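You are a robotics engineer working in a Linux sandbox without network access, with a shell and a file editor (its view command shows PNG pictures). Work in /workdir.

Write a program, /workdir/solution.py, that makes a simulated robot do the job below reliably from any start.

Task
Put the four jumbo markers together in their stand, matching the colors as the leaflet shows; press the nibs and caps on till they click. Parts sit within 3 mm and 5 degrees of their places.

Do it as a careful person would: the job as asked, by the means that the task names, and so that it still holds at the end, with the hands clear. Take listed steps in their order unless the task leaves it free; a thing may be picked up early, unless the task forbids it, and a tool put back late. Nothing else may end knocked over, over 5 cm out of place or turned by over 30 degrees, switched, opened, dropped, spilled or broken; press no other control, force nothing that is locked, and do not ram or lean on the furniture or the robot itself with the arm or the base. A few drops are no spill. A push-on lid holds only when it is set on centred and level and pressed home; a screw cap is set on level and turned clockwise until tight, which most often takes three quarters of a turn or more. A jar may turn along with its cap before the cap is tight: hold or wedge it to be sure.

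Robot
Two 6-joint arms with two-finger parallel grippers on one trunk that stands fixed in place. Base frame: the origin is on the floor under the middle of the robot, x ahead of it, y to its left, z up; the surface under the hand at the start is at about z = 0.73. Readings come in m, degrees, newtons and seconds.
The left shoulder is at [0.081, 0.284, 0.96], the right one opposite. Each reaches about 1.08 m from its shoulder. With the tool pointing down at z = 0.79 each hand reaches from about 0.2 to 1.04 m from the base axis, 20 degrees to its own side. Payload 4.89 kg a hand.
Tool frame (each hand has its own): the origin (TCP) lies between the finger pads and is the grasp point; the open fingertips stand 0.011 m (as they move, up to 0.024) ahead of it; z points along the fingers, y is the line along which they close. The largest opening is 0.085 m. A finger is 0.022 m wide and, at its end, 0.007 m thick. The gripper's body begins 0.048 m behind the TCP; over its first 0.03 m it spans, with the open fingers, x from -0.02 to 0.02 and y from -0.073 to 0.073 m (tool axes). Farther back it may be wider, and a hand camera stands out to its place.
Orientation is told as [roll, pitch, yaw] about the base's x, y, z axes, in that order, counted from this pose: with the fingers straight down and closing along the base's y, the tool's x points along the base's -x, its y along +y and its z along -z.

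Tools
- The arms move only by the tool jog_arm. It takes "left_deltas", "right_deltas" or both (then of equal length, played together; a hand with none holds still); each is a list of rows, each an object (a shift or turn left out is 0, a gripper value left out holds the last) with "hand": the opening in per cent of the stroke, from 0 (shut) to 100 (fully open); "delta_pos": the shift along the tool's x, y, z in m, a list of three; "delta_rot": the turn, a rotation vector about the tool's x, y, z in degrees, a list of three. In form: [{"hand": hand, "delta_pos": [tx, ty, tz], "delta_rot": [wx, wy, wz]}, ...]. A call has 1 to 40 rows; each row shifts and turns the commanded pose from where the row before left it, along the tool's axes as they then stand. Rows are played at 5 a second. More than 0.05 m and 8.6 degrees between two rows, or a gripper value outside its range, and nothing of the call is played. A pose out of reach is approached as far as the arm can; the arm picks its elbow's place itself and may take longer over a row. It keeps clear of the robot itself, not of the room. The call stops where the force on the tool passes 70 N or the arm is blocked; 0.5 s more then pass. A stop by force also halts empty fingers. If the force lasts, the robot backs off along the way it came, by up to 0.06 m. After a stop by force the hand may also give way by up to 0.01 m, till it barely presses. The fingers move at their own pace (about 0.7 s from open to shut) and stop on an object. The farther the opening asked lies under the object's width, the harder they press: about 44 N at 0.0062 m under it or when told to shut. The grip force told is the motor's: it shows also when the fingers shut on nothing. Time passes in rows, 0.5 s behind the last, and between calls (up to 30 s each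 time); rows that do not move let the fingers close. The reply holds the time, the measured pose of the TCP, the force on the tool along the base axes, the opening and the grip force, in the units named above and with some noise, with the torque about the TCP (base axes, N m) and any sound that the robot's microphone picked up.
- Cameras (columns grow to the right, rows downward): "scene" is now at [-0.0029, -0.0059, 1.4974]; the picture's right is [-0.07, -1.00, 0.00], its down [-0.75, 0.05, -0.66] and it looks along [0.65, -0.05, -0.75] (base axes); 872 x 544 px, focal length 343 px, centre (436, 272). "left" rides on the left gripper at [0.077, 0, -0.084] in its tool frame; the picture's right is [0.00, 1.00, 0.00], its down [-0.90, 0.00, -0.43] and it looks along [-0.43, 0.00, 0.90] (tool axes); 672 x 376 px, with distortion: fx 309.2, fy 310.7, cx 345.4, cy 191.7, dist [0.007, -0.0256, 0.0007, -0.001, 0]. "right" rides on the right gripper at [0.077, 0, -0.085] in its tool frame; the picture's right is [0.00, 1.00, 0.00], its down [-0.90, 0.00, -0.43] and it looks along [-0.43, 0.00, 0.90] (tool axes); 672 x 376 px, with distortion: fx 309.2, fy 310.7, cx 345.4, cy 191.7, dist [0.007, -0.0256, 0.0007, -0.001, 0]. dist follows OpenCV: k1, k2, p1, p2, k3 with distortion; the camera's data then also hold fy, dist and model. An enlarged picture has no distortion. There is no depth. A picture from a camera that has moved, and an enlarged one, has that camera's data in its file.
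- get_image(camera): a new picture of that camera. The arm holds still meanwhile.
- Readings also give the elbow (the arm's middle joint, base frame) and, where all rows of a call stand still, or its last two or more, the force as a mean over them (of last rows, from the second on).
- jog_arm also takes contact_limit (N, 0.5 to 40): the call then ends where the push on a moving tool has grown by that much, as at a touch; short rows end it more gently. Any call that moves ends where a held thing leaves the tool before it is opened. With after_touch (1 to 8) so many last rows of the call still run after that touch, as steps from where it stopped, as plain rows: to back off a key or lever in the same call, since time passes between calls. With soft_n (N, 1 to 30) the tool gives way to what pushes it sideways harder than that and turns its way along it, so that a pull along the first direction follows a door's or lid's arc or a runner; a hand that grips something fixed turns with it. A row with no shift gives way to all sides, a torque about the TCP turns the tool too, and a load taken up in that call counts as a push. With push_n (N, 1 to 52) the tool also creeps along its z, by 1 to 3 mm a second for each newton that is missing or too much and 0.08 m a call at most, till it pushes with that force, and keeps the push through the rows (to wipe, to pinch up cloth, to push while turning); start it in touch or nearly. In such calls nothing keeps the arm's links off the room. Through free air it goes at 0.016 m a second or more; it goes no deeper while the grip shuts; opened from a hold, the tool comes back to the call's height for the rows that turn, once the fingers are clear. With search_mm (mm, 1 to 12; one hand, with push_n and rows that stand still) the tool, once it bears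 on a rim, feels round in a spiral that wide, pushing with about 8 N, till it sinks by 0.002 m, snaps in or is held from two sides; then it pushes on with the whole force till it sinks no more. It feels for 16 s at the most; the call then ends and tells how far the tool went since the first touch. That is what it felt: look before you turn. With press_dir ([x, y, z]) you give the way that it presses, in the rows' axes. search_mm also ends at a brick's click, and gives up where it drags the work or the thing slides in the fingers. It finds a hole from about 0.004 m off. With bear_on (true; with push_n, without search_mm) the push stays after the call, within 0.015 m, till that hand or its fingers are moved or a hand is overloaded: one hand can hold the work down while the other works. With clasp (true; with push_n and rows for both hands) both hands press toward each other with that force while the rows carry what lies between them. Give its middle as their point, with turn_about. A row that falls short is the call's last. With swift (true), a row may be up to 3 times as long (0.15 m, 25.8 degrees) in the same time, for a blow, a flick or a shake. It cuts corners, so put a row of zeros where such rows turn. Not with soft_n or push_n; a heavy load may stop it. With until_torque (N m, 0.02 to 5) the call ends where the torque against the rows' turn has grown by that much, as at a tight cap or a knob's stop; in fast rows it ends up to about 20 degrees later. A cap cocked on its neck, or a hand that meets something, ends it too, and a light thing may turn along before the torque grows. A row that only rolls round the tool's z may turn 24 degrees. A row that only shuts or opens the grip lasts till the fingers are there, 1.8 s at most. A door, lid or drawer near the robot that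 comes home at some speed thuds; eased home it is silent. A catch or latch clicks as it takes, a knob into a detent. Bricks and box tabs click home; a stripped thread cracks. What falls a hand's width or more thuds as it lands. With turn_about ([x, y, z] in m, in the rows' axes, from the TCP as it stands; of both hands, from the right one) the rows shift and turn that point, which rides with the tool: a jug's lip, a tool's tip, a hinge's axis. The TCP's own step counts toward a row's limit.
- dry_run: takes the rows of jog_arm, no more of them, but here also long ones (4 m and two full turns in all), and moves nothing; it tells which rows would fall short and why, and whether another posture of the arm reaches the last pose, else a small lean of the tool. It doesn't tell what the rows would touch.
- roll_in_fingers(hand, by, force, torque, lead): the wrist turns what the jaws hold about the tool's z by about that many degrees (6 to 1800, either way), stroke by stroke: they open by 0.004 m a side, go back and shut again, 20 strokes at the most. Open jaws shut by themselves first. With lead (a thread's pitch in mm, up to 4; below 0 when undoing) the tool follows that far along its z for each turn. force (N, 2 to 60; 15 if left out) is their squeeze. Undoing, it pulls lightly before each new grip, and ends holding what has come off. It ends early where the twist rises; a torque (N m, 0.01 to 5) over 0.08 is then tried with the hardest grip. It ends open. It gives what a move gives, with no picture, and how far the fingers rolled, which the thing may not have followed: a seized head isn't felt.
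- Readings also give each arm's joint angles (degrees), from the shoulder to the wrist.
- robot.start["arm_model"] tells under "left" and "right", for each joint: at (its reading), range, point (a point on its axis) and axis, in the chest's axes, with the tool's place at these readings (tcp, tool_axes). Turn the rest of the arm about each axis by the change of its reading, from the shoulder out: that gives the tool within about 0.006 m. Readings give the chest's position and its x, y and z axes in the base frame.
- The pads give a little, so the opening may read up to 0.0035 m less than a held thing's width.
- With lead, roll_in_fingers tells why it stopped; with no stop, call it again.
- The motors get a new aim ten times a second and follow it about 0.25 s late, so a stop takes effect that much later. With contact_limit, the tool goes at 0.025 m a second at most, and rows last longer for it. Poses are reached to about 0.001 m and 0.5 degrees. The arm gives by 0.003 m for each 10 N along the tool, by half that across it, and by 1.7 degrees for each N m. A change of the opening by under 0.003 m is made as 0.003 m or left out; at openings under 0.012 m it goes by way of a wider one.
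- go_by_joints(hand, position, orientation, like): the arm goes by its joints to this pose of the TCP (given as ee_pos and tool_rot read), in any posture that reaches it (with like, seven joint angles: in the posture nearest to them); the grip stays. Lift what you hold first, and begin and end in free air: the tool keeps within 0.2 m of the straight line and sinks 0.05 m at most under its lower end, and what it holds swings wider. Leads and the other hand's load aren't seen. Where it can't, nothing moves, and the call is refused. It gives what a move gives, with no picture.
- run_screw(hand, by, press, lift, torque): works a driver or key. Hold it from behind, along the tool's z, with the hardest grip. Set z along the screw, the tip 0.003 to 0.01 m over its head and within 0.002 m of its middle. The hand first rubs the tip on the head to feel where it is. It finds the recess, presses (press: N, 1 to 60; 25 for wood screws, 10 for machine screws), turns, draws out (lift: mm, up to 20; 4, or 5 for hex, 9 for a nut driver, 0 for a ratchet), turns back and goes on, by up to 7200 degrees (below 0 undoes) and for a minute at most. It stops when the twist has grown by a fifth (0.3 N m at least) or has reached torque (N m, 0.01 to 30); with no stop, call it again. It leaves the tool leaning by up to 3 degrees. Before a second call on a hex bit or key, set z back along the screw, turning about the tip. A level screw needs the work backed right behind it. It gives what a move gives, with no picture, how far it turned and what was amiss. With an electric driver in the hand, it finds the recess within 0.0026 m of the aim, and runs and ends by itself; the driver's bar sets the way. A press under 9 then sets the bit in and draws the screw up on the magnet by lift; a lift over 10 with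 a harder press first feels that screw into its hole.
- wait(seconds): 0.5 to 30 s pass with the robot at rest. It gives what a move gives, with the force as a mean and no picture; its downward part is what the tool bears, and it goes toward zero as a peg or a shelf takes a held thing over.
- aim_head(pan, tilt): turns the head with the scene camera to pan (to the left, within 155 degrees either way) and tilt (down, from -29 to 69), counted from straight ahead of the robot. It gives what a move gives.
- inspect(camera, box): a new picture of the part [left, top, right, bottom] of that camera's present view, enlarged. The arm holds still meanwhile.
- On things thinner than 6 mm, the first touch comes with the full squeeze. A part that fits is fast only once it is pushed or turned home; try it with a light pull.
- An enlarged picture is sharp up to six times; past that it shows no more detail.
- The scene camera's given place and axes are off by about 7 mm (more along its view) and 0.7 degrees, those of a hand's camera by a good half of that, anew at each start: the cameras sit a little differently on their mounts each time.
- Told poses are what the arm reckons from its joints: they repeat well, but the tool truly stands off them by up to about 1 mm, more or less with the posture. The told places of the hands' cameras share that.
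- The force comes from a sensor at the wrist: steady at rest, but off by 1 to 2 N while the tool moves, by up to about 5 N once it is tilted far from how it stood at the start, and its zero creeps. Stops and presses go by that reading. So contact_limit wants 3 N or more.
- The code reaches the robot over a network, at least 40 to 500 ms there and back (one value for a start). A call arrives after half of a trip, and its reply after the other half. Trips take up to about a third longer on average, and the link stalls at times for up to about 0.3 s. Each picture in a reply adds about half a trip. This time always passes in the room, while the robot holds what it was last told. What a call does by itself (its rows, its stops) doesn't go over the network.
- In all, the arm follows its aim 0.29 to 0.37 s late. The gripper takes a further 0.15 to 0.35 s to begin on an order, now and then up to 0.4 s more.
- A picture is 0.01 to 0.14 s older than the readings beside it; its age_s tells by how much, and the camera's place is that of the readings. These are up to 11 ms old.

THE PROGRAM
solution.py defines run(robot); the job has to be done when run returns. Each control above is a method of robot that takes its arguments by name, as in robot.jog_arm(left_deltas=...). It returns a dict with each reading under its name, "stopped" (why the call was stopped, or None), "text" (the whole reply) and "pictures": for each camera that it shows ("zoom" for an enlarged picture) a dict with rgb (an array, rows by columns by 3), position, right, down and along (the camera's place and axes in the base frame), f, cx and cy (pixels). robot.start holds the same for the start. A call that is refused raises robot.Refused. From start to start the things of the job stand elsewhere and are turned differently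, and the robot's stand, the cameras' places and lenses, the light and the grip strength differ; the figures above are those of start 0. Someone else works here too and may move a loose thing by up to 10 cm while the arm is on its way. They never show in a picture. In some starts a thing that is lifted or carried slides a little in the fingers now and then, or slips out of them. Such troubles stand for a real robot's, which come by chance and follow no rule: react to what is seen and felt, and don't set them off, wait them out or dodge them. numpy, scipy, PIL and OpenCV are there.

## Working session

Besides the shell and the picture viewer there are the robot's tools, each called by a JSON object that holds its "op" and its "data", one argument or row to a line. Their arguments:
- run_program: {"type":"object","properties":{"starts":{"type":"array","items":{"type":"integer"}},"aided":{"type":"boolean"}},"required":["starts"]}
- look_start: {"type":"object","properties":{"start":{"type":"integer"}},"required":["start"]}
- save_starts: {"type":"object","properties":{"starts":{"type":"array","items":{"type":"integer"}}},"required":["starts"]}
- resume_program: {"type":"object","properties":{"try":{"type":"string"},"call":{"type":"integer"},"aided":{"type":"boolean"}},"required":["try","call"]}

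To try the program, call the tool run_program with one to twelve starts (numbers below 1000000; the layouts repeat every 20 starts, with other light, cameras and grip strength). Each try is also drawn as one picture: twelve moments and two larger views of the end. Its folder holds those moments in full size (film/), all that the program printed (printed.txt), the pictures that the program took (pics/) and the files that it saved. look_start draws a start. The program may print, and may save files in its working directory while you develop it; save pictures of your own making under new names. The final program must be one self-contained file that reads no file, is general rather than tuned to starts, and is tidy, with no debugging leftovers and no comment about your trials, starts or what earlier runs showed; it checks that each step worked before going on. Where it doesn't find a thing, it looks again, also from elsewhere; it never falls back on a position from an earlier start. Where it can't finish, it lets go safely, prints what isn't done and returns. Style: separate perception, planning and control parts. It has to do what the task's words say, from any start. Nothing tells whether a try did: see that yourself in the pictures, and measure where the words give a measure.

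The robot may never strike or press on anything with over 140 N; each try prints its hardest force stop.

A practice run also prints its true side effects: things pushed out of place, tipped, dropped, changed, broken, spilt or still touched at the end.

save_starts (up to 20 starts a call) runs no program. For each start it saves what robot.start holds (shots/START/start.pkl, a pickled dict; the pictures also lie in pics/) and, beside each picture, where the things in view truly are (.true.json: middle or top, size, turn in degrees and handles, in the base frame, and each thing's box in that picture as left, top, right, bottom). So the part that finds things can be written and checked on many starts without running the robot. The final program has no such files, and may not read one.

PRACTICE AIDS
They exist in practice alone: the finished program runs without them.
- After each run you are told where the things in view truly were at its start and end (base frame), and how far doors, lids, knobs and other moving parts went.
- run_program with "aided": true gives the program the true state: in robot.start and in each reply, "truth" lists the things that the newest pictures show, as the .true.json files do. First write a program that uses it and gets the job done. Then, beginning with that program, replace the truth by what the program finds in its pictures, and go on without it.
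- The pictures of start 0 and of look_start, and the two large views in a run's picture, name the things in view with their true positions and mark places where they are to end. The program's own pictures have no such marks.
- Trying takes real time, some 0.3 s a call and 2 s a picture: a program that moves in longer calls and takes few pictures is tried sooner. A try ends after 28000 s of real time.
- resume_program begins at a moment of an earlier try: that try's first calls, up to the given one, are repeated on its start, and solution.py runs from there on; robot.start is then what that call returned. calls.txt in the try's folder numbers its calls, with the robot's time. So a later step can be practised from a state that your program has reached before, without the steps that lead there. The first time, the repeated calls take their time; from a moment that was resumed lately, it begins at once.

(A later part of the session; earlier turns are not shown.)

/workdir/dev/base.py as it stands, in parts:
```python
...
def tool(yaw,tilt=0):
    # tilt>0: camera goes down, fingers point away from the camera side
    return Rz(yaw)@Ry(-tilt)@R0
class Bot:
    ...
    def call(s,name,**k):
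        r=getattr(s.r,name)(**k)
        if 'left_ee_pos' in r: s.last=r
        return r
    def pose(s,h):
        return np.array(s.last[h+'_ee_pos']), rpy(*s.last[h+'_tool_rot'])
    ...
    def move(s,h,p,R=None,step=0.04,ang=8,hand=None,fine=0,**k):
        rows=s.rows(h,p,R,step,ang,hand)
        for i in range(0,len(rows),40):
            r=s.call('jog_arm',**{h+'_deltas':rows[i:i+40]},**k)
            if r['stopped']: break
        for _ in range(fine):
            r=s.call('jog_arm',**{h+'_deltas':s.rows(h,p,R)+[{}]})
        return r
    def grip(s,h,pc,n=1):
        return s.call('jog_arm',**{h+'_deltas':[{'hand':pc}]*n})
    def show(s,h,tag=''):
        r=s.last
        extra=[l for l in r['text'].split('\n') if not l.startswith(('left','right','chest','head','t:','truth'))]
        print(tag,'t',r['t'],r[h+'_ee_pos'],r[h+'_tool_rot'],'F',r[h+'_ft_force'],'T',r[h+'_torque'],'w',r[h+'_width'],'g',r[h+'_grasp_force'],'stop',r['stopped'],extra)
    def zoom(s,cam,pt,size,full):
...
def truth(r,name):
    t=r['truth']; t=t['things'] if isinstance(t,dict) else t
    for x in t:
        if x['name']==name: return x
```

```bash
cd /workdir; cat > dev/mont.py <<'E'
import sys,glob
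from PIL import Image,ImageDraw
# mont.py out cols scale files...
out,cols,sc=sys.argv[1],int(sys.argv[2]),float(sys.argv[3]); fs=sys.argv[4:]
ims=[Image.open(f).convert('RGB') for f in fs]
ims=[i.resize((int(i.width*sc),int(i.height*sc)),Image.LANCZOS) for i in ims]
w=max(i.width for i in ims); h=max(i.height for i in ims)
M=Image.new('RGB',(w*cols,h*((len(ims)+cols-1)//cols)))
for k,i in enumerate(ims):
    ImageDraw.Draw(i).text((3,3),'/'.join(fs[k].split('/')[-3::2]),fill=(255,0,0))
    M.paste(i,((k%cols)*w,(k//cols)*h))
M.save(out)
E
ls runs/004_start2/pics/*.png; cd runs/004_start2/pics; python3 /workdir/dev/mont.py /workdir/dev/m.png 2 1 $(ls *zoom.png | sed -n '2,7p'); python3 /workdir/dev/mont.py /workdir/dev/m2.png 2 1 $(ls *zoom.png | sed -n '8,11p'); cat $(ls *zoom.json | sed -n '2p')
```

```text
runs/004_start2/pics/000_left.png
runs/004_start2/pics/000_right.png
runs/004_start2/pics/000_scene.png
runs/004_start2/pics/001_zoom.png
runs/004_start2/pics/006_left.png
runs/004_start2/pics/007_zoom.png
runs/004_start2/pics/010_left.png
runs/004_start2/pics/011_zoom.png
runs/004_start2/pics/015_left.png
runs/004_start2/pics/016_zoom.png
runs/004_start2/pics/020_left.png
runs/004_start2/pics/021_zoom.png
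runs/004_start2/pics/026_left.png
runs/004_start2/pics/027_zoom.png
runs/004_start2/pics/032_left.png
runs/004_start2/pics/033_zoom.png
runs/004_start2/pics/037_left.png
runs/004_start2/pics/038_zoom.png
runs/004_start2/pics/040_zoom.png
runs/004_start2/pics/043_zoom.png
runs/004_start2/pics/045_zoom.png
{"position": [0.4302, 0.0064, 0.9837], "right": [0.002, 1.0, -0.0005], "down": [0.9024, -0.0016, 0.4308], "along": [0.4308, -0.0013, -0.9024], "f": 525.3, "cx": 337.6, "cy": 190.1, "age_s": 0.029}
```

View /workdir/dev/m.png

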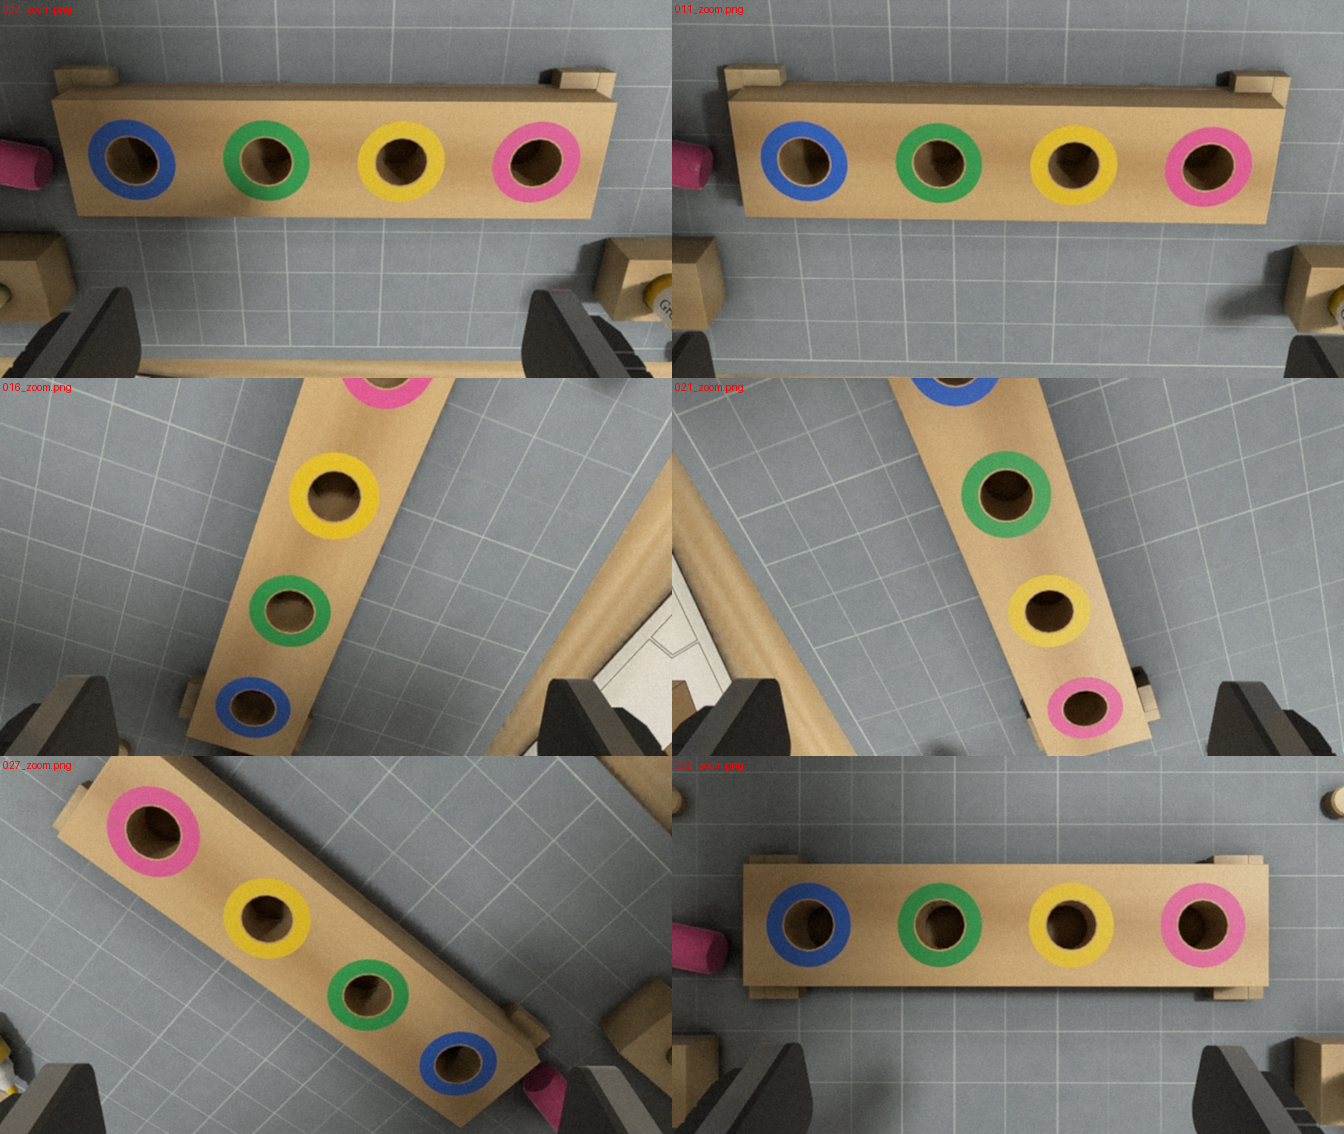

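View /workdir/dev/m2.png

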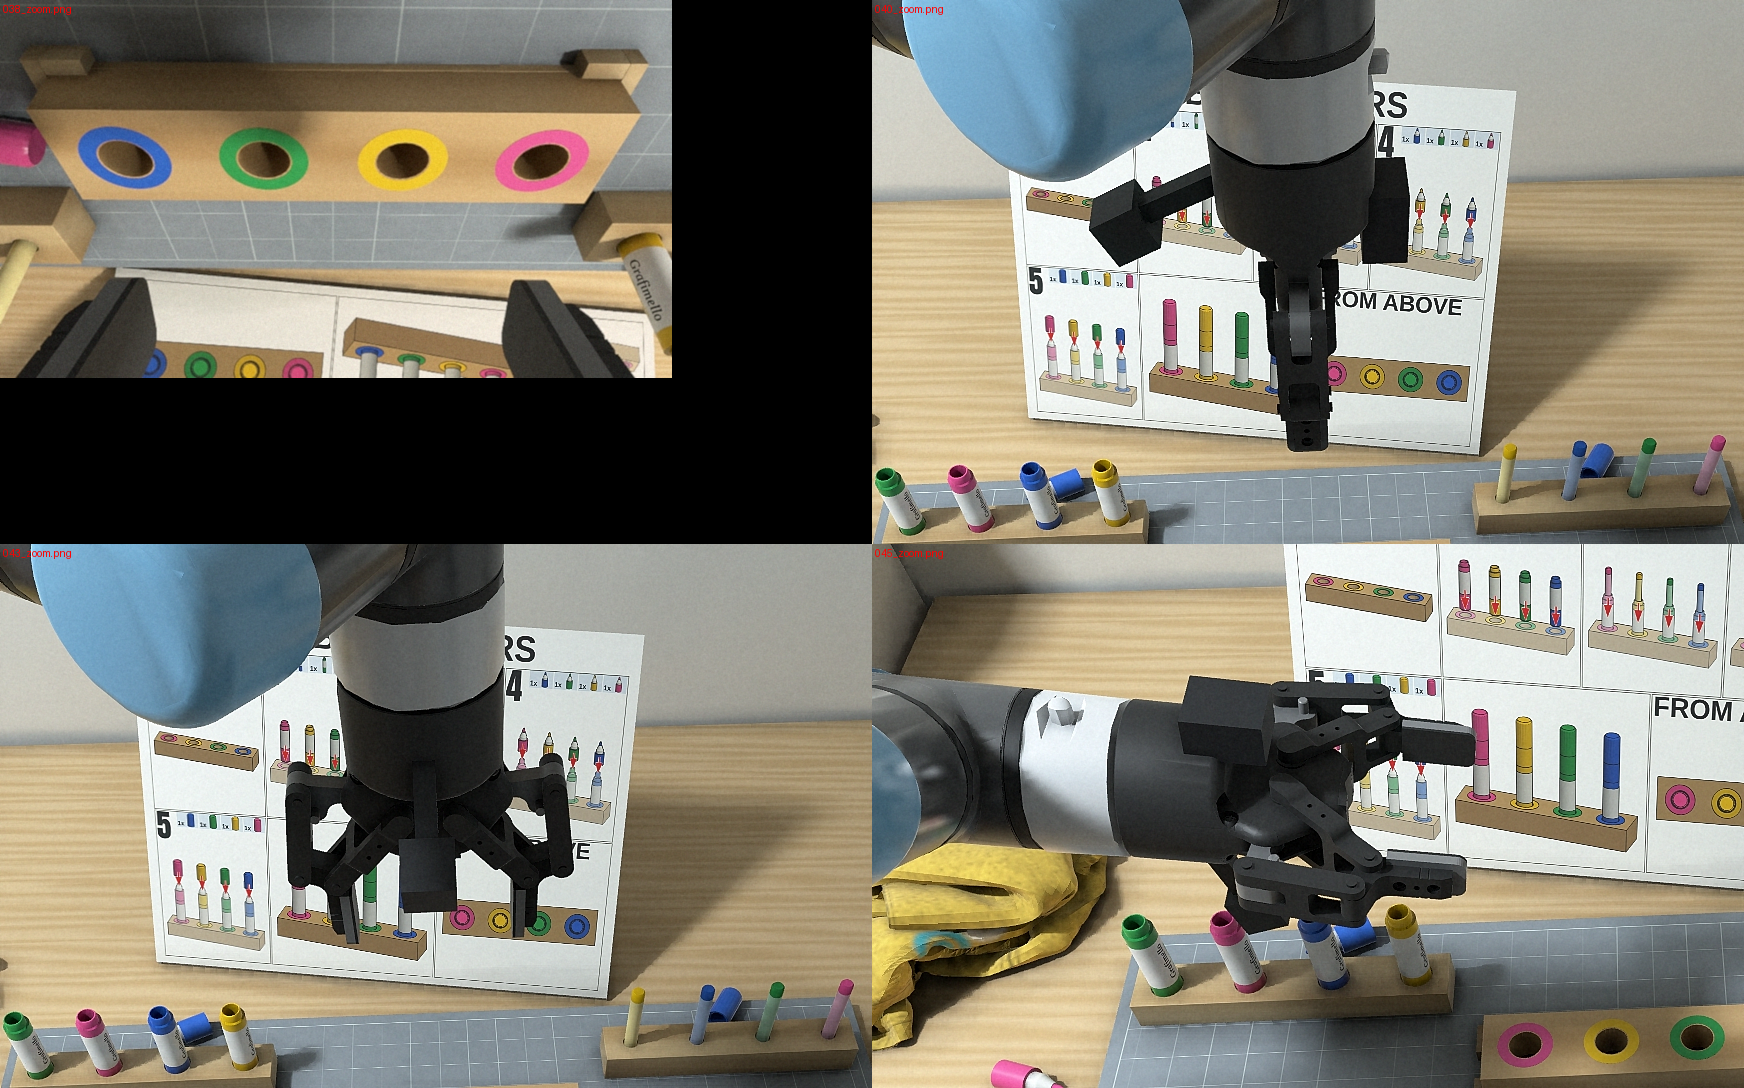

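```bash
cd /workdir; cat > dev/util.py <<'E'
import json,numpy as np,cv2,glob
from PIL import Image
def load(png):
    d=json.load(open(png[:-4]+'.json'))
    for k in ('position','right','down','along','dist'):
        if k in d: d[k]=np.array(d[k],float)
    d['rgb']=np.array(Image.open(png).convert('RGB')); return d
E
cat > dev/ba.py <<'E'
import sys; sys.path.insert(0,'dev')
from util import *
from scipy.optimize import least_squares
from scipy.spatial.transform import Rotation as Rot
from scipy.ndimage import map_coordinates
def rays(c,uv,d=np.zeros(8)):
    A=np.array([c['right'],c['down'],c['along']]).T
    U,_,Vt=np.linalg.svd(A); A=U@Vt
    o=c['position']+A@d[:3]; A=A@Rot.from_rotvec(d[3:6]).as_matrix()
    f=c['f']*(1+d[6])
    v=np.c_[(uv[:,0]-c['cx'])/f,(uv[:,1]-c['cy'])/f/(1+d[7]),np.ones(len(uv))]
    return o,v@A.T
def proj(c,P):
    A=np.array([c['right'],c['down'],c['along']]); v=(P-c['position'])@A.T
    return np.c_[c['cx']+c['f']*v[:,0]/v[:,2],c['cy']+c['f']*v[:,1]/v[:,2]]
HUE={'pink':333,'yellow':48,'green':138,'blue':222}
def ring(c,col,C):
    hsv=cv2.cvtColor(cv2.GaussianBlur(c['rgb'],(0,0),1).astype(np.float32)/255,cv2.COLOR_RGB2HSV)
    dh=np.abs((hsv[...,0]-HUE[col]+180)%360-180)
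    m=(dh<(7 if col=='yellow' else 20))&(hsv[...,1]>(0.55 if col=='yellow' else 0.3))&(hsv[...,2]>0.3)
    n,l,st,ce=cv2.connectedComponentsWithStats(m.astype(np.uint8))
    u=proj(c,C[None])[0]
    best=[i for i in range(1,n) if st[i,4]>500 and np.linalg.norm(ce[i]-u)<50]
    if not best: return None
    i=best[0]
    if st[i,0]<3 or st[i,1]<3 or st[i,0]+st[i,2]>m.shape[1]-3 or st[i,1]+st[i,3]>m.shape[0]-3: return None
    cn=max(cv2.findContours((l==i).astype(np.uint8),cv2.RETR_EXTERNAL,cv2.CHAIN_APPROX_NONE)[0],key=len)[:,0].astype(float)[::4]
    ctr=cn.mean(0); nrm=(cn-ctr)/np.linalg.norm(cn-ctr,axis=1)[:,None]
    t=np.arange(-5,5.01,0.5); pts=cn[:,None]+t[None,:,None]*nrm[:,None]
    im=c['rgb'].astype(float)
    S=np.stack([map_coordinates(im[...,k],[pts[...,1],pts[...,0]],order=1) for k in range(3)],-1)
    a=S[:,:3].mean(1); b=S[:,-3:].mean(1); w=((S-b[:,None])*(a-b)[:,None]).sum(-1)/((a-b)**2).sum(-1)[:,None]
    e=-5.25+w.sum(1)*0.5
    return cn+e[:,None]*nrm
fs=sorted(glob.glob('runs/004_start2/pics/*zoom.png'))[1:8]
cols=['blue','green','yellow','pink']
obs=[]
for vi,f in enumerate(fs):
    c=load(f)
    for k,col in enumerate(cols):
        e=ring(c,col,np.array([0.525,0.005+(k-1.5)*0.056,0.785]))
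        if e is not None: obs.append((vi,c,k,e))
print(len(obs))
def res(x,free,per=False):
    d=np.zeros(8); d[:6]=x[:6]
    if free: d[6:8]=x[12:14]
    X,Y,Z,yaw,pitch,R=x[6:12]; out=[]
    for vi,c,k,e in obs:
        o,v=rays(c,e+off,d); P=o+v*((Z-o[2])/v[:,2])[:,None]
        C=np.array([X,Y])+(k-1.5)*pitch*np.array([-np.sin(yaw),np.cos(yaw)])
        r=np.linalg.norm(P[:,:2]-C,axis=1)-R
        if per: print(vi,k,np.round((P[:,:2].max(0)+P[:,:2].min(0))/2*1000-C*1000,2),round(r.mean()*1000,2))
        out.append(r*1000)
    return np.concatenate(out)
for off in (0,0.5):
  for free in (0,1):
    x0=np.r_[np.zeros(6),0.525,0.005,0.785,0,0.056,0.018,0,0]
    s=least_squares(res,x0,args=(free,),x_scale=1e-3,loss='soft_l1',f_scale=0.3)
    print(off,free,np.round(s.x[:3]*1000,2),np.round(np.degrees(s.x[3:6]),2),np.round(s.x[6:],4),np.sqrt(np.mean(s.fun**2)))
res(s.x,1,True)
E
python3 dev/ba.py
```

```text
26
0 0 [1.72 0.68 4.85] [ 0.51 -0.14 -0.5 ] [0.5147 0.0056 0.7773 0.001  0.0559 0.0179 0.     0.    ] 0.1534629498615382
0 1 [1.73 0.74 4.77] [ 0.52 -0.14 -0.51] [ 5.146e-01  5.600e-03  7.773e-01  1.100e-03  5.630e-02  1.810e-02
 -6.600e-03 -4.000e-04] 0.15248162849320365
0.5 0 [1.53 0.49 4.81] [ 0.51 -0.14 -0.51] [0.5147 0.0056 0.7773 0.0012 0.0559 0.0179 0.     0.    ] 0.15219881041165148
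0.5 1 [1.54 0.53 4.76] [ 0.52 -0.14 -0.52] [ 5.146e-01  5.600e-03  7.773e-01  1.400e-03  5.630e-02  1.810e-02
 -7.200e-03  1.000e-04] 0.1514628358737286
0 0 [-0.25 -0.11] -0.0
0 1 [-0.2  -0.11] -0.07
0 2 [-0.22 -0.24] 0.01
0 3 [-0.26 -0.31] 0.02
1 0 [0.03 0.01] 0.02
1 1 [0.08 0.03] -0.06
1 2 [0.01 0.07] 0.03
1 3 [0.07 0.1 ] 0.05
2 0 [0.07 0.05] 0.02
2 1 [0.03 0.11] -0.09
2 2 [0.09 0.12] -0.0
3 1 [-0.06 -0.19] -0.06
3 2 [ 0.03 -0.13] 0.03
3 3 [-0.02 -0.09] 0.08
4 0 [-0.14 -0.02] -0.01
4 1 [-0.09  0.01] -0.08
4 2 [-0.08  0.07] 0.01
4 3 [ 0.01 -0.06] 0.01
5 0 [0.1 0. ] -0.0
5 1 [ 0.1  -0.09] -0.08
5 2 [ 0.15 -0.01] 0.04
5 3 [0.13 0.05] 0.04
6 0 [0.23 0.1 ] 0.04
6 1 [0.09 0.24] -0.03
6 2 [0.06 0.28] 0.04
6 3 [-0.07  0.24] 0.06
```

```bash
cd /workdir; cat > dev/e2.py <<'E'
def run(robot):
    b=Bot(robot); P=robot.start['pictures']; T=robot.start
    yb=truth(T,'yellow jumbo barrel')['centre']
    S=np.array([yb[0]-0.07,yb[1]-0.161,0.777])
    hole={c:S+[0,(k-1.5)*0.056,0] for k,c in enumerate(['blue','green','yellow','pink'])}
    b.move('right',[0.5,-0.4,1.0])
    h='left'
    for c,yaw,err in [('pink',0,[0,0]),('yellow',-90,[0.0008,0]),('green',-90,[0.0015,0]),('blue',0,[0,0.0025])]:
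        p=np.array(truth(T,c+' jumbo barrel')['centre']); R=tool(yaw)
        b.move(h,[p[0],p[1],0.88],R,hand=42); b.show(h,'above')
        if c=='pink': b.zoom(h,[p[0],p[1],0.82],0.05,P[h])
        b.move(h,[p[0],p[1],0.822],R,step=0.02); b.show(h,'down')
        b.grip(h,0); b.show(h,'grip')
        b.move(h,[p[0],p[1],0.89],R,step=0.02); b.show(h,'lift')
        b.zoom(h,[p[0],p[1],0.86],0.16,P[h])
        q=hole[c]+[err[0],err[1],0]
        b.move(h,[q[0],q[1],0.89],R); b.move(h,[q[0],q[1],0.858],R,fine=1); b.show(h,f'over {q}')
        b.move(h,[q[0],q[1],0.815],R,step=0.005,contact_limit=6); b.show(h,'insert')
        if b.last[h+'_ee_pos'][2]>0.845:
            b.call('jog_arm',**{h+'_deltas':[{}]*3},push_n=10,search_mm=4); b.show(h,'search')
            b.move(h,b.pose(h)[0]-[0,0,0.04],R,step=0.005,contact_limit=6); b.show(h,'insert2')
        b.grip(h,42); b.show(h,'open')
        b.move(h,b.pose(h)[0]+[0,0,0.07],R)
        r=b.call('get_image',camera=h); print(truth(r,c+' jumbo barrel'))
    b.move('left',[0.5,0.35,1.0],tool(0))
    h='right'
    for c,yaw,err in [('pink',0,[0,0]),('yellow',90,[0.0008,0]),('green',90,[0.0015,0]),('blue',0,[0,0.0025])]:
        p=np.array(truth(T,c+' ink core')['centre']); R=tool(yaw)
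        b.move(h,[p[0],p[1],0.94],R,hand=30);b.move(h,[p[0],p[1],0.88],R,hand=30); b.show(h,'above')
        if c=='pink': b.zoom(h,[p[0],p[1],0.82],0.05,P[h])
        b.move(h,[p[0],p[1],0.843],R,step=0.02); b.show(h,'down')
        b.grip(h,0); b.show(h,'grip')
        b.move(h,[p[0],p[1],0.96],R,step=0.02); b.show(h,'lift')
        b.zoom(h,[p[0],p[1],0.92],0.16,P[h])
        q=hole[c]+[err[0],err[1],0]
        b.move(h,[q[0],q[1],0.96],R); b.move(h,[q[0],q[1],0.94],R,fine=1); b.show(h,f'over {q}')
        b.zoom(h,[q[0],q[1],0.84],0.04,P[h])
        b.move(h,[q[0],q[1],0.862],R,step=0.005,contact_limit=5); b.show(h,'insert')
        if b.last[h+'_ee_pos'][2]>0.92:
            b.call('jog_arm',**{h+'_deltas':[{}]*3},push_n=8,search_mm=4); b.show(h,'search')
            p=b.pose(h)[0]; b.move(h,[p[0],p[1],0.862],R,step=0.005,contact_limit=5); b.show(h,'insert2')
        b.grip(h,30); b.show(h,'open')
        b.move(h,b.pose(h)[0]+[0,0,0.04],R)
        b.zoom(h,[q[0],q[1],0.835],0.04,P[h])
        r=b.call('get_image',camera=h); print(truth(r,c+' jumbo barrel'),truth(r,c+' ink core'))
    b.move('right',[0.5,-0.35,1.0],tool(0))
    b.zoom('scene',S+[0,0,0.03],0.3,P['scene'])
E
cat dev/base.py dev/e2.py > solution.py
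```

```text
(no output)
```

{"op": "run_program", "data": {
  "starts": [2],
  "aided": true
}}

```text
start 2: the program ran to its end; ended at 182 s after 120 calls; force stops 0; side effects: none; picture: runs/005_start2/film.png
truly, at the start (base frame, m): pink jumbo barrel middle [0.585, 0.278, 0.789], turned -90.0 degrees; pink ink core middle [0.585, -0.324, 0.791], turned -90.0 degrees; yellow jumbo barrel middle [0.585, 0.166, 0.789], turned -90.0 degrees; yellow ink core middle [0.585, -0.156, 0.791], turned -90.0 degrees; green jumbo barrel middle [0.585, 0.334, 0.789], turned -90.0 degrees; green ink core middle [0.585, -0.268, 0.791], turned -90.0 degrees; blue jumbo barrel middle [0.585, 0.222, 0.789], turned -90.0 degrees; blue ink core middle [0.585, -0.212, 0.791], turned -90.0 degrees; pink jumbo nib middle [0.529, 0.423, 0.74], turned -109.0 degrees; pink jumbo cap middle [0.524, -0.146, 0.757], turned 76.0 degrees; yellow jumbo nib middle [0.355, 0.088, 0.757], turned -119.0 degrees; yellow jumbo cap middle [0.405, -0.386, 0.74], turned 34.0 degrees; green jumbo nib middle [0.414, 0.316, 0.757], turned 77.0 degrees; green jumbo cap middle [0.374, -0.25, 0.757], turned 95.0 degrees; blue jumbo nib middle [0.629, 0.226, 0.757], turned 115.0 degrees; blue jumbo cap middle [0.633, -0.248, 0.757], turned -31.0 degrees
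truly, at the end (base frame, m): pink jumbo barrel middle [0.515, 0.089, 0.794], turned -89.0 degrees; pink ink core middle [0.515, 0.089, 0.804], turned -90.0 degrees; yellow jumbo barrel middle [0.515, 0.033, 0.794], turned -88.0 degrees; yellow ink core middle [0.515, 0.033, 0.804], turned -91.0 degrees; green jumbo barrel middle [0.515, -0.023, 0.794], turned -88.0 degrees; green ink core middle [0.515, -0.023, 0.804], turned -90.0 degrees; blue jumbo barrel middle [0.514, -0.08, 0.794], turned -85.0 degrees; blue ink core middle [0.49, -0.18, 0.752], turned -141.0 degrees; pink jumbo nib middle [0.529, 0.423, 0.74], turned -109.0 degrees; pink jumbo cap middle [0.556, -0.16, 0.757], turned 180.0 degrees; yellow jumbo nib middle [0.357, 0.087, 0.757], turned -30.0 degrees; yellow jumbo cap middle [0.405, -0.386, 0.74], turned 34.0 degrees; green jumbo nib middle [0.415, 0.316, 0.757], turned -12.0 degrees; green jumbo cap middle [0.376, -0.25, 0.757], turned 7.0 degrees; blue jumbo nib middle [0.631, 0.227, 0.757], turned 26.0 degrees; blue jumbo cap middle [0.634, -0.246, 0.757], turned 58.0 degrees
 -0.04, -0.03] w 0.0251 g 0.3 stop None []
{'name': 'green jumbo barrel', 'centre': [0.516, -0.023, 0.794], 'size': [0.02, 0.02, 0.085], 'yaw': -88.0, 'tilt': 0, 'foot_top_z': [0.752, 0.837]} {'name': 'green ink core', 'centre': [0.515, -0.023, 0.804], 'size': [0.011, 0.011, 0.088], 'yaw': -90.0, 'tilt': 0, 'foot_top_z': [0.76, 0.848]}
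above t 148.2 [0.5853, -0.2123, 0.8807] [-0.3, 0.1, 0.1] F [0.2, 0.1, 0.2] T [-0.01, 0.01, 0.01] w 0.0251 g 0.1 stop None []
down t 149.3 [0.5847, -0.2119, 0.8429] [0.2, -0.2, 0.1] F [0.0, -0.1, 0.3] T [0.01, 0.0, -0.02] w 0.0251 g 0.1 stop None []
grip t 150.7 [0.5846, -0.2121, 0.843] [0.2, -0.3, 0.1] F [-0.1, 0.2, 0.5] T [-0.03, 0.0, -0.02] w 0.0105 g 40.2 stop None []
lift t 152.6 [0.5853, -0.2119, 0.9603] [-0.3, 0.1, 0.1] F [0.0, 0.1, 0.0] T [-0.02, 0.0, -0.03] w 0.0105 g 40.8 stop None []
over [ 0.515  -0.0765  0.777 ] t 156.6 [0.5156, -0.0763, 0.9392] [0.0, 0.0, 0.1] F [0.3, -0.2, 0.6] T [0.03, 0.05, -0.01] w 0.0105 g 40.8 stop None []
insert t 158.2 [0.5159, -0.0758, 0.9329] [0.0, 0.0, 0.1] F [0.3, -0.2, 1.6] T [0.05, 0.02, -0.01] w 0.0105 g 40.5 stop stopped in row 4 (right hand): the force on the tool changed by as much as was asked; the commanded pose now lies on the row's line, as far along as the tool got ["stopped in row 4 (right hand): the force on the tool changed by as much as was asked; the commanded pose now lies on the row's line, as far along as the tool got"]
search t 175.5 [0.5161, -0.0751, 0.9324] [0.1, -0.3, -0.4] F [0.5, 0.5, 7.2] T [0.03, -0.01, -0.06] w 0.0105 g 41.3 stop None ['the right tool went since the first touch: [0.0005, 0.0006, -0.0001]']
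insert2 t 176.7 [0.516, -0.0743, 0.9327] [0.2, -0.4, -0.3] F [0.3, 0.0, 2.2] T [0.02, 0.02, -0.01] w 0.0105 g 40.8 stop stopped in row 2 (right hand): the force on the tool changed by as much as was asked; the commanded pose now lies on the row's line, as far along as the tool got ["stopped in row 2 (right hand): the force on the tool changed by as much as was asked; the commanded pose now lies on the row's line, as far along as the tool got"]
open t 178.0 [0.5159, -0.0754, 0.9328] [0.3, 0.1, 0.2] F [0.2, -0.4, 0.4] T [0.05, 0.01, -0.02] w 0.0251 g 0.1 stop None []
{'name': 'blue jumbo barrel', 'centre': [0.514, -0.08, 0.794], 'size': [0.02, 0.02, 0.085], 'yaw': -85.0, 'tilt': 0, 'foot_top_z': [0.752, 0.837]} {'name': 'blue ink core', 'centre': [0.494, -0.176, 0.752], 'size': [0.011, 0.011, 0.088], 'yaw': -140.0, 'tilt': 90, 'foot_top_z': [0.745, 0.76]}
```

```bash
cd /workdir; sed -e 's/the force on the tool changed by as much.*/CONTACT/' -e 's/stop None \[\]//' runs/005_start2/printed.txt | cut -c1-220 | head -70; cd runs/005_start2/pics; ls *zoom.png | tr '\n' ' '; python3 /workdir/dev/mont.py /workdir/dev/m.png 3 0.8 $(ls *zoom.png | sed -n '1,12p')
```

```text
above t 4.1 [0.5852, 0.2782, 0.8802] [0.0, 0.0, -0.1] F [0.2, 0.1, 0.0] T [-0.02, 0.02, 0.02] w 0.0356 g 0.0 
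down t 5.6 [0.585, 0.2783, 0.822] [0.0, -0.1, -0.1] F [-0.2, 0.0, 0.2] T [-0.01, -0.03, 0.0] w 0.0351 g 0.0 
grip t 7.3 [0.585, 0.2783, 0.8221] [0.0, -0.2, -0.1] F [0.0, 0.0, 0.5] T [0.0, 0.0, -0.01] w 0.02 g 40.7 
lift t 8.9 [0.585, 0.2779, 0.89] [0.0, 0.2, 0.4] F [-0.1, 0.2, -0.3] T [-0.03, -0.01, -0.01] w 0.02 g 40.0 
over [0.515 0.089 0.777] t 13.1 [0.5146, 0.0887, 0.858] [-0.1, -0.2, 0.0] F [0.2, 0.1, 0.4] T [-0.01, 0.03, 0.02] w 0.02 g 40.6 
insert t 15.4 [0.5152, 0.0886, 0.8271] [-0.1, -0.3, 0.0] F [0.0, -0.1, 1.2] T [-0.01, -0.03, 0.02] w 0.02 g 41.2 stop stopped in row 9 (left hand): CONTACT
open t 16.8 [0.5148, 0.0892, 0.8269] [-0.1, 0.2, 0.0] F [-0.2, -0.2, 0.4] T [0.03, -0.03, 0.01] w 0.0356 g 0.1 
{'name': 'pink jumbo barrel', 'centre': [0.514, 0.089, 0.794], 'size': [0.02, 0.02, 0.085], 'yaw': -90.0, 'tilt': 0, 'foot_top_z': [0.752, 0.837]}
above t 21.2 [0.5855, 0.1656, 0.8792] [-0.2, -0.2, -90.3] F [-0.3, -0.2, 0.0] T [0.03, -0.04, 0.0] w 0.0356 g 0.0 
down t 22.6 [0.5851, 0.1657, 0.8213] [-0.1, -0.1, -90.2] F [0.1, 0.3, 0.2] T [-0.05, 0.01, -0.01] w 0.0356 g 0.1 
grip t 23.9 [0.5852, 0.166, 0.8214] [-0.1, -0.1, -90.2] F [0.1, 0.1, 0.4] T [-0.02, 0.0, 0.0] w 0.02 g 40.7 
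lift t 25.5 [0.5848, 0.1663, 0.8906] [0.0, 0.2, -89.7] F [0.0, 0.1, -0.4] T [0.0, 0.01, 0.0] w 0.02 g 40.7 
over [0.5158 0.033  0.777 ] t 29.2 [0.516, 0.0335, 0.8581] [-0.4, 0.0, -90.2] F [0.2, -0.1, 0.1] T [0.02, 0.01, 0.02] w 0.02 g 40.7 
insert t 31.6 [0.5156, 0.0325, 0.8265] [0.1, 0.0, -90.2] F [-0.3, -0.1, 1.4] T [-0.04, -0.05, 0.01] w 0.02 g 41.3 stop stopped in row 9 (left hand): CONTACT
open t 33.0 [0.5156, 0.0326, 0.8264] [0.1, 0.0, -90.2] F [-0.3, 0.3, 0.1] T [-0.05, -0.05, 0.02] w 0.0356 g 0.0 
{'name': 'yellow jumbo barrel', 'centre': [0.516, 0.033, 0.794], 'size': [0.02, 0.02, 0.085], 'yaw': -90.0, 'tilt': 0, 'foot_top_z': [0.752, 0.837]}
above t 36.6 [0.5856, 0.334, 0.881] [0.0, 0.0, -90.2] F [0.0, 0.1, -0.1] T [0.01, -0.01, -0.02] w 0.0356 g 0.0 
down t 37.9 [0.5846, 0.3344, 0.8213] [-0.1, 0.1, -89.7] F [-0.2, 0.5, 0.3] T [-0.08, -0.02, 0.0] w 0.0356 g 0.1 
grip t 39.3 [0.5845, 0.3344, 0.8213] [-0.1, 0.1, -89.7] F [-0.4, 0.4, 0.3] T [-0.06, -0.06, 0.0] w 0.02 g 41.3 
lift t 40.8 [0.5853, 0.3341, 0.8909] [0.0, 0.1, -90.2] F [-0.1, 0.1, -0.4] T [-0.01, -0.01, -0.01] w 0.02 g 41.0 
over [ 0.5165 -0.023   0.777 ] t 45.8 [0.5175, -0.0232, 0.858] [0.0, -0.4, -90.2] F [-0.4, -0.2, -0.1] T [0.02, -0.06, 0.02] w 0.02 g 41.0 
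insert t 47.2 [0.5168, -0.0228, 0.8514] [0.0, -0.4, -90.2] F [-0.3, -0.4, 1.2] T [0.01, -0.1, 0.01] w 0.02 g 40.9 stop stopped in row 4 (left hand): CONTACT
search t 52.2 [0.5162, -0.0235, 0.8264] [-0.6, 0.1, -90.2] F [0.0, 0.0, 0.9] T [0.04, 0.02, 0.04] w 0.02 g 40.8 stop stopped in row 3 (left hand): it sank and bears again, or is held from two sides; the commanded pose is
insert2 t 53.3 [0.5161, -0.0235, 0.8264] [-0.5, 0.1, -90.2] F [0.2, -0.3, 0.6] T [0.01, -0.01, 0.03] w 0.02 g 40.6 stop stopped in row 2 (left hand): CONTACT
open t 54.8 [0.5161, -0.0234, 0.8264] [-0.5, 0.1, -90.2] F [0.2, -0.1, 0.1] T [0.01, 0.02, 0.03] w 0.0356 g 0.1 
{'name': 'green jumbo barrel', 'centre': [0.516, -0.024, 0.794], 'size': [0.02, 0.02, 0.085], 'yaw': -90.0, 'tilt': 0, 'foot_top_z': [0.752, 0.837]}
above t 59.3 [0.5839, 0.2218, 0.88] [-0.4, 0.0, 0.4] F [-0.2, 0.3, -0.1] T [-0.05, -0.03, 0.0] w 0.0356 g 0.0 
down t 60.6 [0.5859, 0.2222, 0.8222] [0.3, 0.0, -0.2] F [-0.2, 0.1, 0.1] T [-0.01, -0.04, 0.01] w 0.0356 g 0.0 
grip t 62.2 [0.5858, 0.2223, 0.8221] [0.3, 0.0, -0.2] F [-0.3, 0.1, 0.2] T [-0.03, -0.04, 0.0] w 0.02 g 40.8 
lift t 63.7 [0.5848, 0.2216, 0.8901] [0.3, 0.0, -0.2] F [0.0, 0.1, -0.4] T [-0.01, 0.01, 0.0] w 0.02 g 40.9 
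over [ 0.515  -0.0765  0.777 ] t 68.4 [0.5148, -0.0757, 0.858] [-0.3, 0.2, 0.3] F [-0.4, 0.2, 0.1] T [-0.04, -0.04, 0.01] w 0.02 g 41.2 
insert t 69.7 [0.5149, -0.0765, 0.8519] [-0.3, 0.2, 0.2] F [-0.3, 0.1, 1.0] T [-0.05, -0.02, 0.01] w 0.02 g 40.2 stop stopped in row 4 (left hand): CONTACT
search t 75.2 [0.5161, -0.0794, 0.8272] [-0.6, 0.2, 0.3] F [-0.3, 0.4, 1.3] T [0.02, -0.02, 0.01] w 0.02 g 40.9 stop stopped in row 3 (left hand): it sank and bears again, or is held from two sides; the commanded pose is
insert2 t 76.3 [0.5161, -0.0795, 0.8272] [-0.7, 0.2, 0.3] F [-0.1, -0.1, 0.2] T [0.0, -0.03, 0.01] w 0.02 g 40.4 stop stopped in row 3 (left hand): CONTACT
open t 77.6 [0.5161, -0.0794, 0.8272] [-0.7, 0.2, 0.3] F [-0.2, 0.1, -0.2] T [-0.02, -0.03, 0.01] w 0.0356 g 0.0 
{'name': 'blue jumbo barrel', 'centre': [0.515, -0.08, 0.794], 'size': [0.02, 0.02, 0.085], 'yaw': -88.0, 'tilt': 0, 'foot_top_z': [0.752, 0.837]}
above t 85.4 [0.5848, -0.324, 0.8809] [0.1, 0.0, -0.1] F [-0.4, 0.0, 0.1] T [0.0, -0.07, -0.01] w 0.0257 g 0.1 
down t 86.8 [0.5849, -0.3242, 0.8427] [0.1, 0.0, -0.1] F [0.0, 0.5, 0.0] T [-0.06, -0.01, -0.03] w 0.0257 g 0.1 
grip t 88.1 [0.5851, -0.3246, 0.8429] [-0.4, 0.0, -0.1] F [0.3, 0.4, 0.3] T [-0.05, 0.04, -0.03] w 0.0105 g 40.5 
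lift t 90.0 [0.5847, -0.3243, 0.9599] [0.1, -0.1, -0.1] F [0.0, 0.2, -0.5] T [0.0, -0.01, -0.04] w 0.0105 g 40.5 
over [0.515 0.089 0.777] t 97.1 [0.5141, 0.0893, 0.9405] [0.1, 0.0, -0.1] F [-0.5, 0.2, -0.1] T [-0.02, -0.08, -0.01] w 0.0105 g 40.9 
insert t 101.3 [0.5152, 0.0891, 0.8619] [0.1, 0.0, -0.1] F [-0.3, -0.1, 0.5] T [0.04, -0.03, -0.01] w 0.0105 g 40.9 
open t 102.6 [0.5153, 0.0891, 0.862] [-0.3, 0.0, 0.3] F [0.0, 0.5, 0.3] T [-0.04, -0.01, 0.0] w 0.0251 g 0.0 
{'name': 'pink jumbo barrel', 'centre': [0.515, 0.089, 0.794], 'size': [0.02, 0.02, 0.085], 'yaw': -89.0, 'tilt': 0, 'foot_top_z': [0.752, 0.837]} {'name': 'pink ink core', 'centre': [0.515, 0.089, 0.804], 'size': [0.011
above t 108.4 [0.5847, -0.1557, 0.88] [0.0, -0.2, 89.9] F [-0.4, 0.3, 0.5] T [-0.02, -0.06, -0.01] w 0.0251 g 0.1 
down t 109.8 [0.5858, -0.1558, 0.8433] [0.0, 0.1, 90.1] F [-0.2, -0.3, 0.6] T [0.02, -0.02, 0.0] w 0.0251 g 0.0 
grip t 111.3 [0.5858, -0.1558, 0.8435] [0.0, 0.4, 90.3] F [-0.2, -0.2, 0.4] T [0.04, -0.03, -0.01] w 0.0105 g 41.0 
lift t 113.2 [0.5848, -0.1568, 0.9602] [-0.1, -0.2, 89.8] F [0.1, 0.2, 0.0] T [-0.01, 0.01, 0.0] w 0.0105 g 41.3 
over [0.5158 0.033  0.777 ] t 117.5 [0.5158, 0.0331, 0.94] [0.0, -0.2, 90.2] F [0.1, -0.2, -0.2] T [0.03, 0.01, 0.0] w 0.0105 g 41.1 
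insert t 121.6 [0.5161, 0.0335, 0.8619] [0.0, -0.2, 89.7] F [0.0, -0.3, 0.4] T [0.04, 0.0, 0.0] w 0.0105 g 40.5 
open t 122.9 [0.5161, 0.0336, 0.8619] [0.0, -0.2, 89.7] F [-0.1, -0.2, 0.3] T [0.04, -0.02, -0.01] w 0.0251 g 0.0 
{'name': 'yellow jumbo barrel', 'centre': [0.515, 0.033, 0.794], 'size': [0.02, 0.02, 0.085], 'yaw': -88.0, 'tilt': 0, 'foot_top_z': [0.752, 0.837]} {'name': 'yellow ink core', 'centre': [0.515, 0.033, 0.804], 'size': [0
above t 127.9 [0.5853, -0.2683, 0.8797] [0.1, -0.1, 89.7] F [-0.2, -0.1, 0.1] T [0.02, -0.03, -0.01] w 0.0251 g 0.0 
down t 129.1 [0.5854, -0.2676, 0.8424] [0.1, -0.1, 89.7] F [0.4, 0.0, -0.1] T [0.03, 0.03, -0.02] w 0.0251 g 0.0 
grip t 130.6 [0.5853, -0.2675, 0.8424] [0.1, 0.4, 89.7] F [-0.2, -0.1, -0.1] T [0.03, -0.06, -0.02] w 0.0105 g 40.8 
lift t 132.5 [0.5838, -0.2682, 0.9597] [0.0, 0.0, 90.1] F [0.1, 0.3, -0.1] T [-0.02, 0.02, -0.03] w 0.0105 g 40.6 
over [ 0.5165 -0.023   0.777 ] t 136.9 [0.516, -0.0236, 0.9401] [-0.1, 0.3, 90.1] F [0.1, -0.2, 0.1] T [0.06, 0.02, 0.0] w 0.0105 g 40.7 
insert t 141.0 [0.5162, -0.0226, 0.8622] [-0.1, -0.2, 90.1] F [-0.1, -0.4, 0.3] T [0.05, -0.03, -0.03] w 0.0105 g 40.6 
open t 142.4 [0.5162, -0.0226, 0.8623] [-0.1, -0.2, 89.6] F [0.0, -0.1, 0.3] T [0.02, -0.04, -0.03] w 0.0251 g 0.3 
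{'name': 'green jumbo barrel', 'centre': [0.516, -0.023, 0.794], 'size': [0.02, 0.02, 0.085], 'yaw': -88.0, 'tilt': 0, 'foot_top_z': [0.752, 0.837]} {'name': 'green ink core', 'centre': [0.515, -0.023, 0.804], 'size': [0
above t 148.2 [0.5853, -0.2123, 0.8807] [-0.3, 0.1, 0.1] F [0.2, 0.1, 0.2] T [-0.01, 0.01, 0.01] w 0.0251 g 0.1 
down t 149.3 [0.5847, -0.2119, 0.8429] [0.2, -0.2, 0.1] F [0.0, -0.1, 0.3] T [0.01, 0.0, -0.02] w 0.0251 g 0.1 
grip t 150.7 [0.5846, -0.2121, 0.843] [0.2, -0.3, 0.1] F [-0.1, 0.2, 0.5] T [-0.03, 0.0, -0.02] w 0.0105 g 40.2 
lift t 152.6 [0.5853, -0.2119, 0.9603] [-0.3, 0.1, 0.1] F [0.0, 0.1, 0.0] T [-0.02, 0.0, -0.03] w 0.0105 g 40.8 
over [ 0.515  -0.0765  0.777 ] t 156.6 [0.5156, -0.0763, 0.9392] [0.0, 0.0, 0.1] F [0.3, -0.2, 0.6] T [0.03, 0.05, -0.01] w 0.0105 g 40.8 
insert t 158.2 [0.5159, -0.0758, 0.9329] [0.0, 0.0, 0.1] F [0.3, -0.2, 1.6] T [0.05, 0.02, -0.01] w 0.0105 g 40.5 stop stopped in row 4 (right hand): CONTACT
search t 175.5 [0.5161, -0.0751, 0.9324] [0.1, -0.3, -0.4] F [0.5, 0.5, 7.2] T [0.03, -0.01, -0.06] w 0.0105 g 41.3 stop None ['the right tool went since the first touch: [0.0005, 0.0006, -0.0001]']
insert2 t 176.7 [0.516, -0.0743, 0.9327] [0.2, -0.4, -0.3] F [0.3, 0.0, 2.2] T [0.02, 0.02, -0.01] w 0.0105 g 40.8 stop stopped in row 2 (right hand): CONTACT
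open t 178.0 [0.5159, -0.0754, 0.9328] [0.3, 0.1, 0.2] F [0.2, -0.4, 0.4] T [0.05, 0.01, -0.02] w 0.0251 g 0.1 
{'name': 'blue jumbo barrel', 'centre': [0.514, -0.08, 0.794], 'size': [0.02, 0.02, 0.085], 'yaw': -85.0, 'tilt': 0, 'foot_top_z': [0.752, 0.837]} {'name': 'blue ink core', 'centre': [0.494, -0.176, 0.752], 'size': [0.01
003_zoom.png 008_zoom.png 023_zoom.png 038_zoom.png 055_zoom.png 071_zoom.png 076_zoom.png 081_zoom.png 086_zoom.png 095_zoom.png 099_zoom.png 104_zoom.png 112_zoom.png 117_zoom.png 121_zoom.png 129_zoom.png 134_zoom.png 141_zoom.png 144_zoom.png 
```

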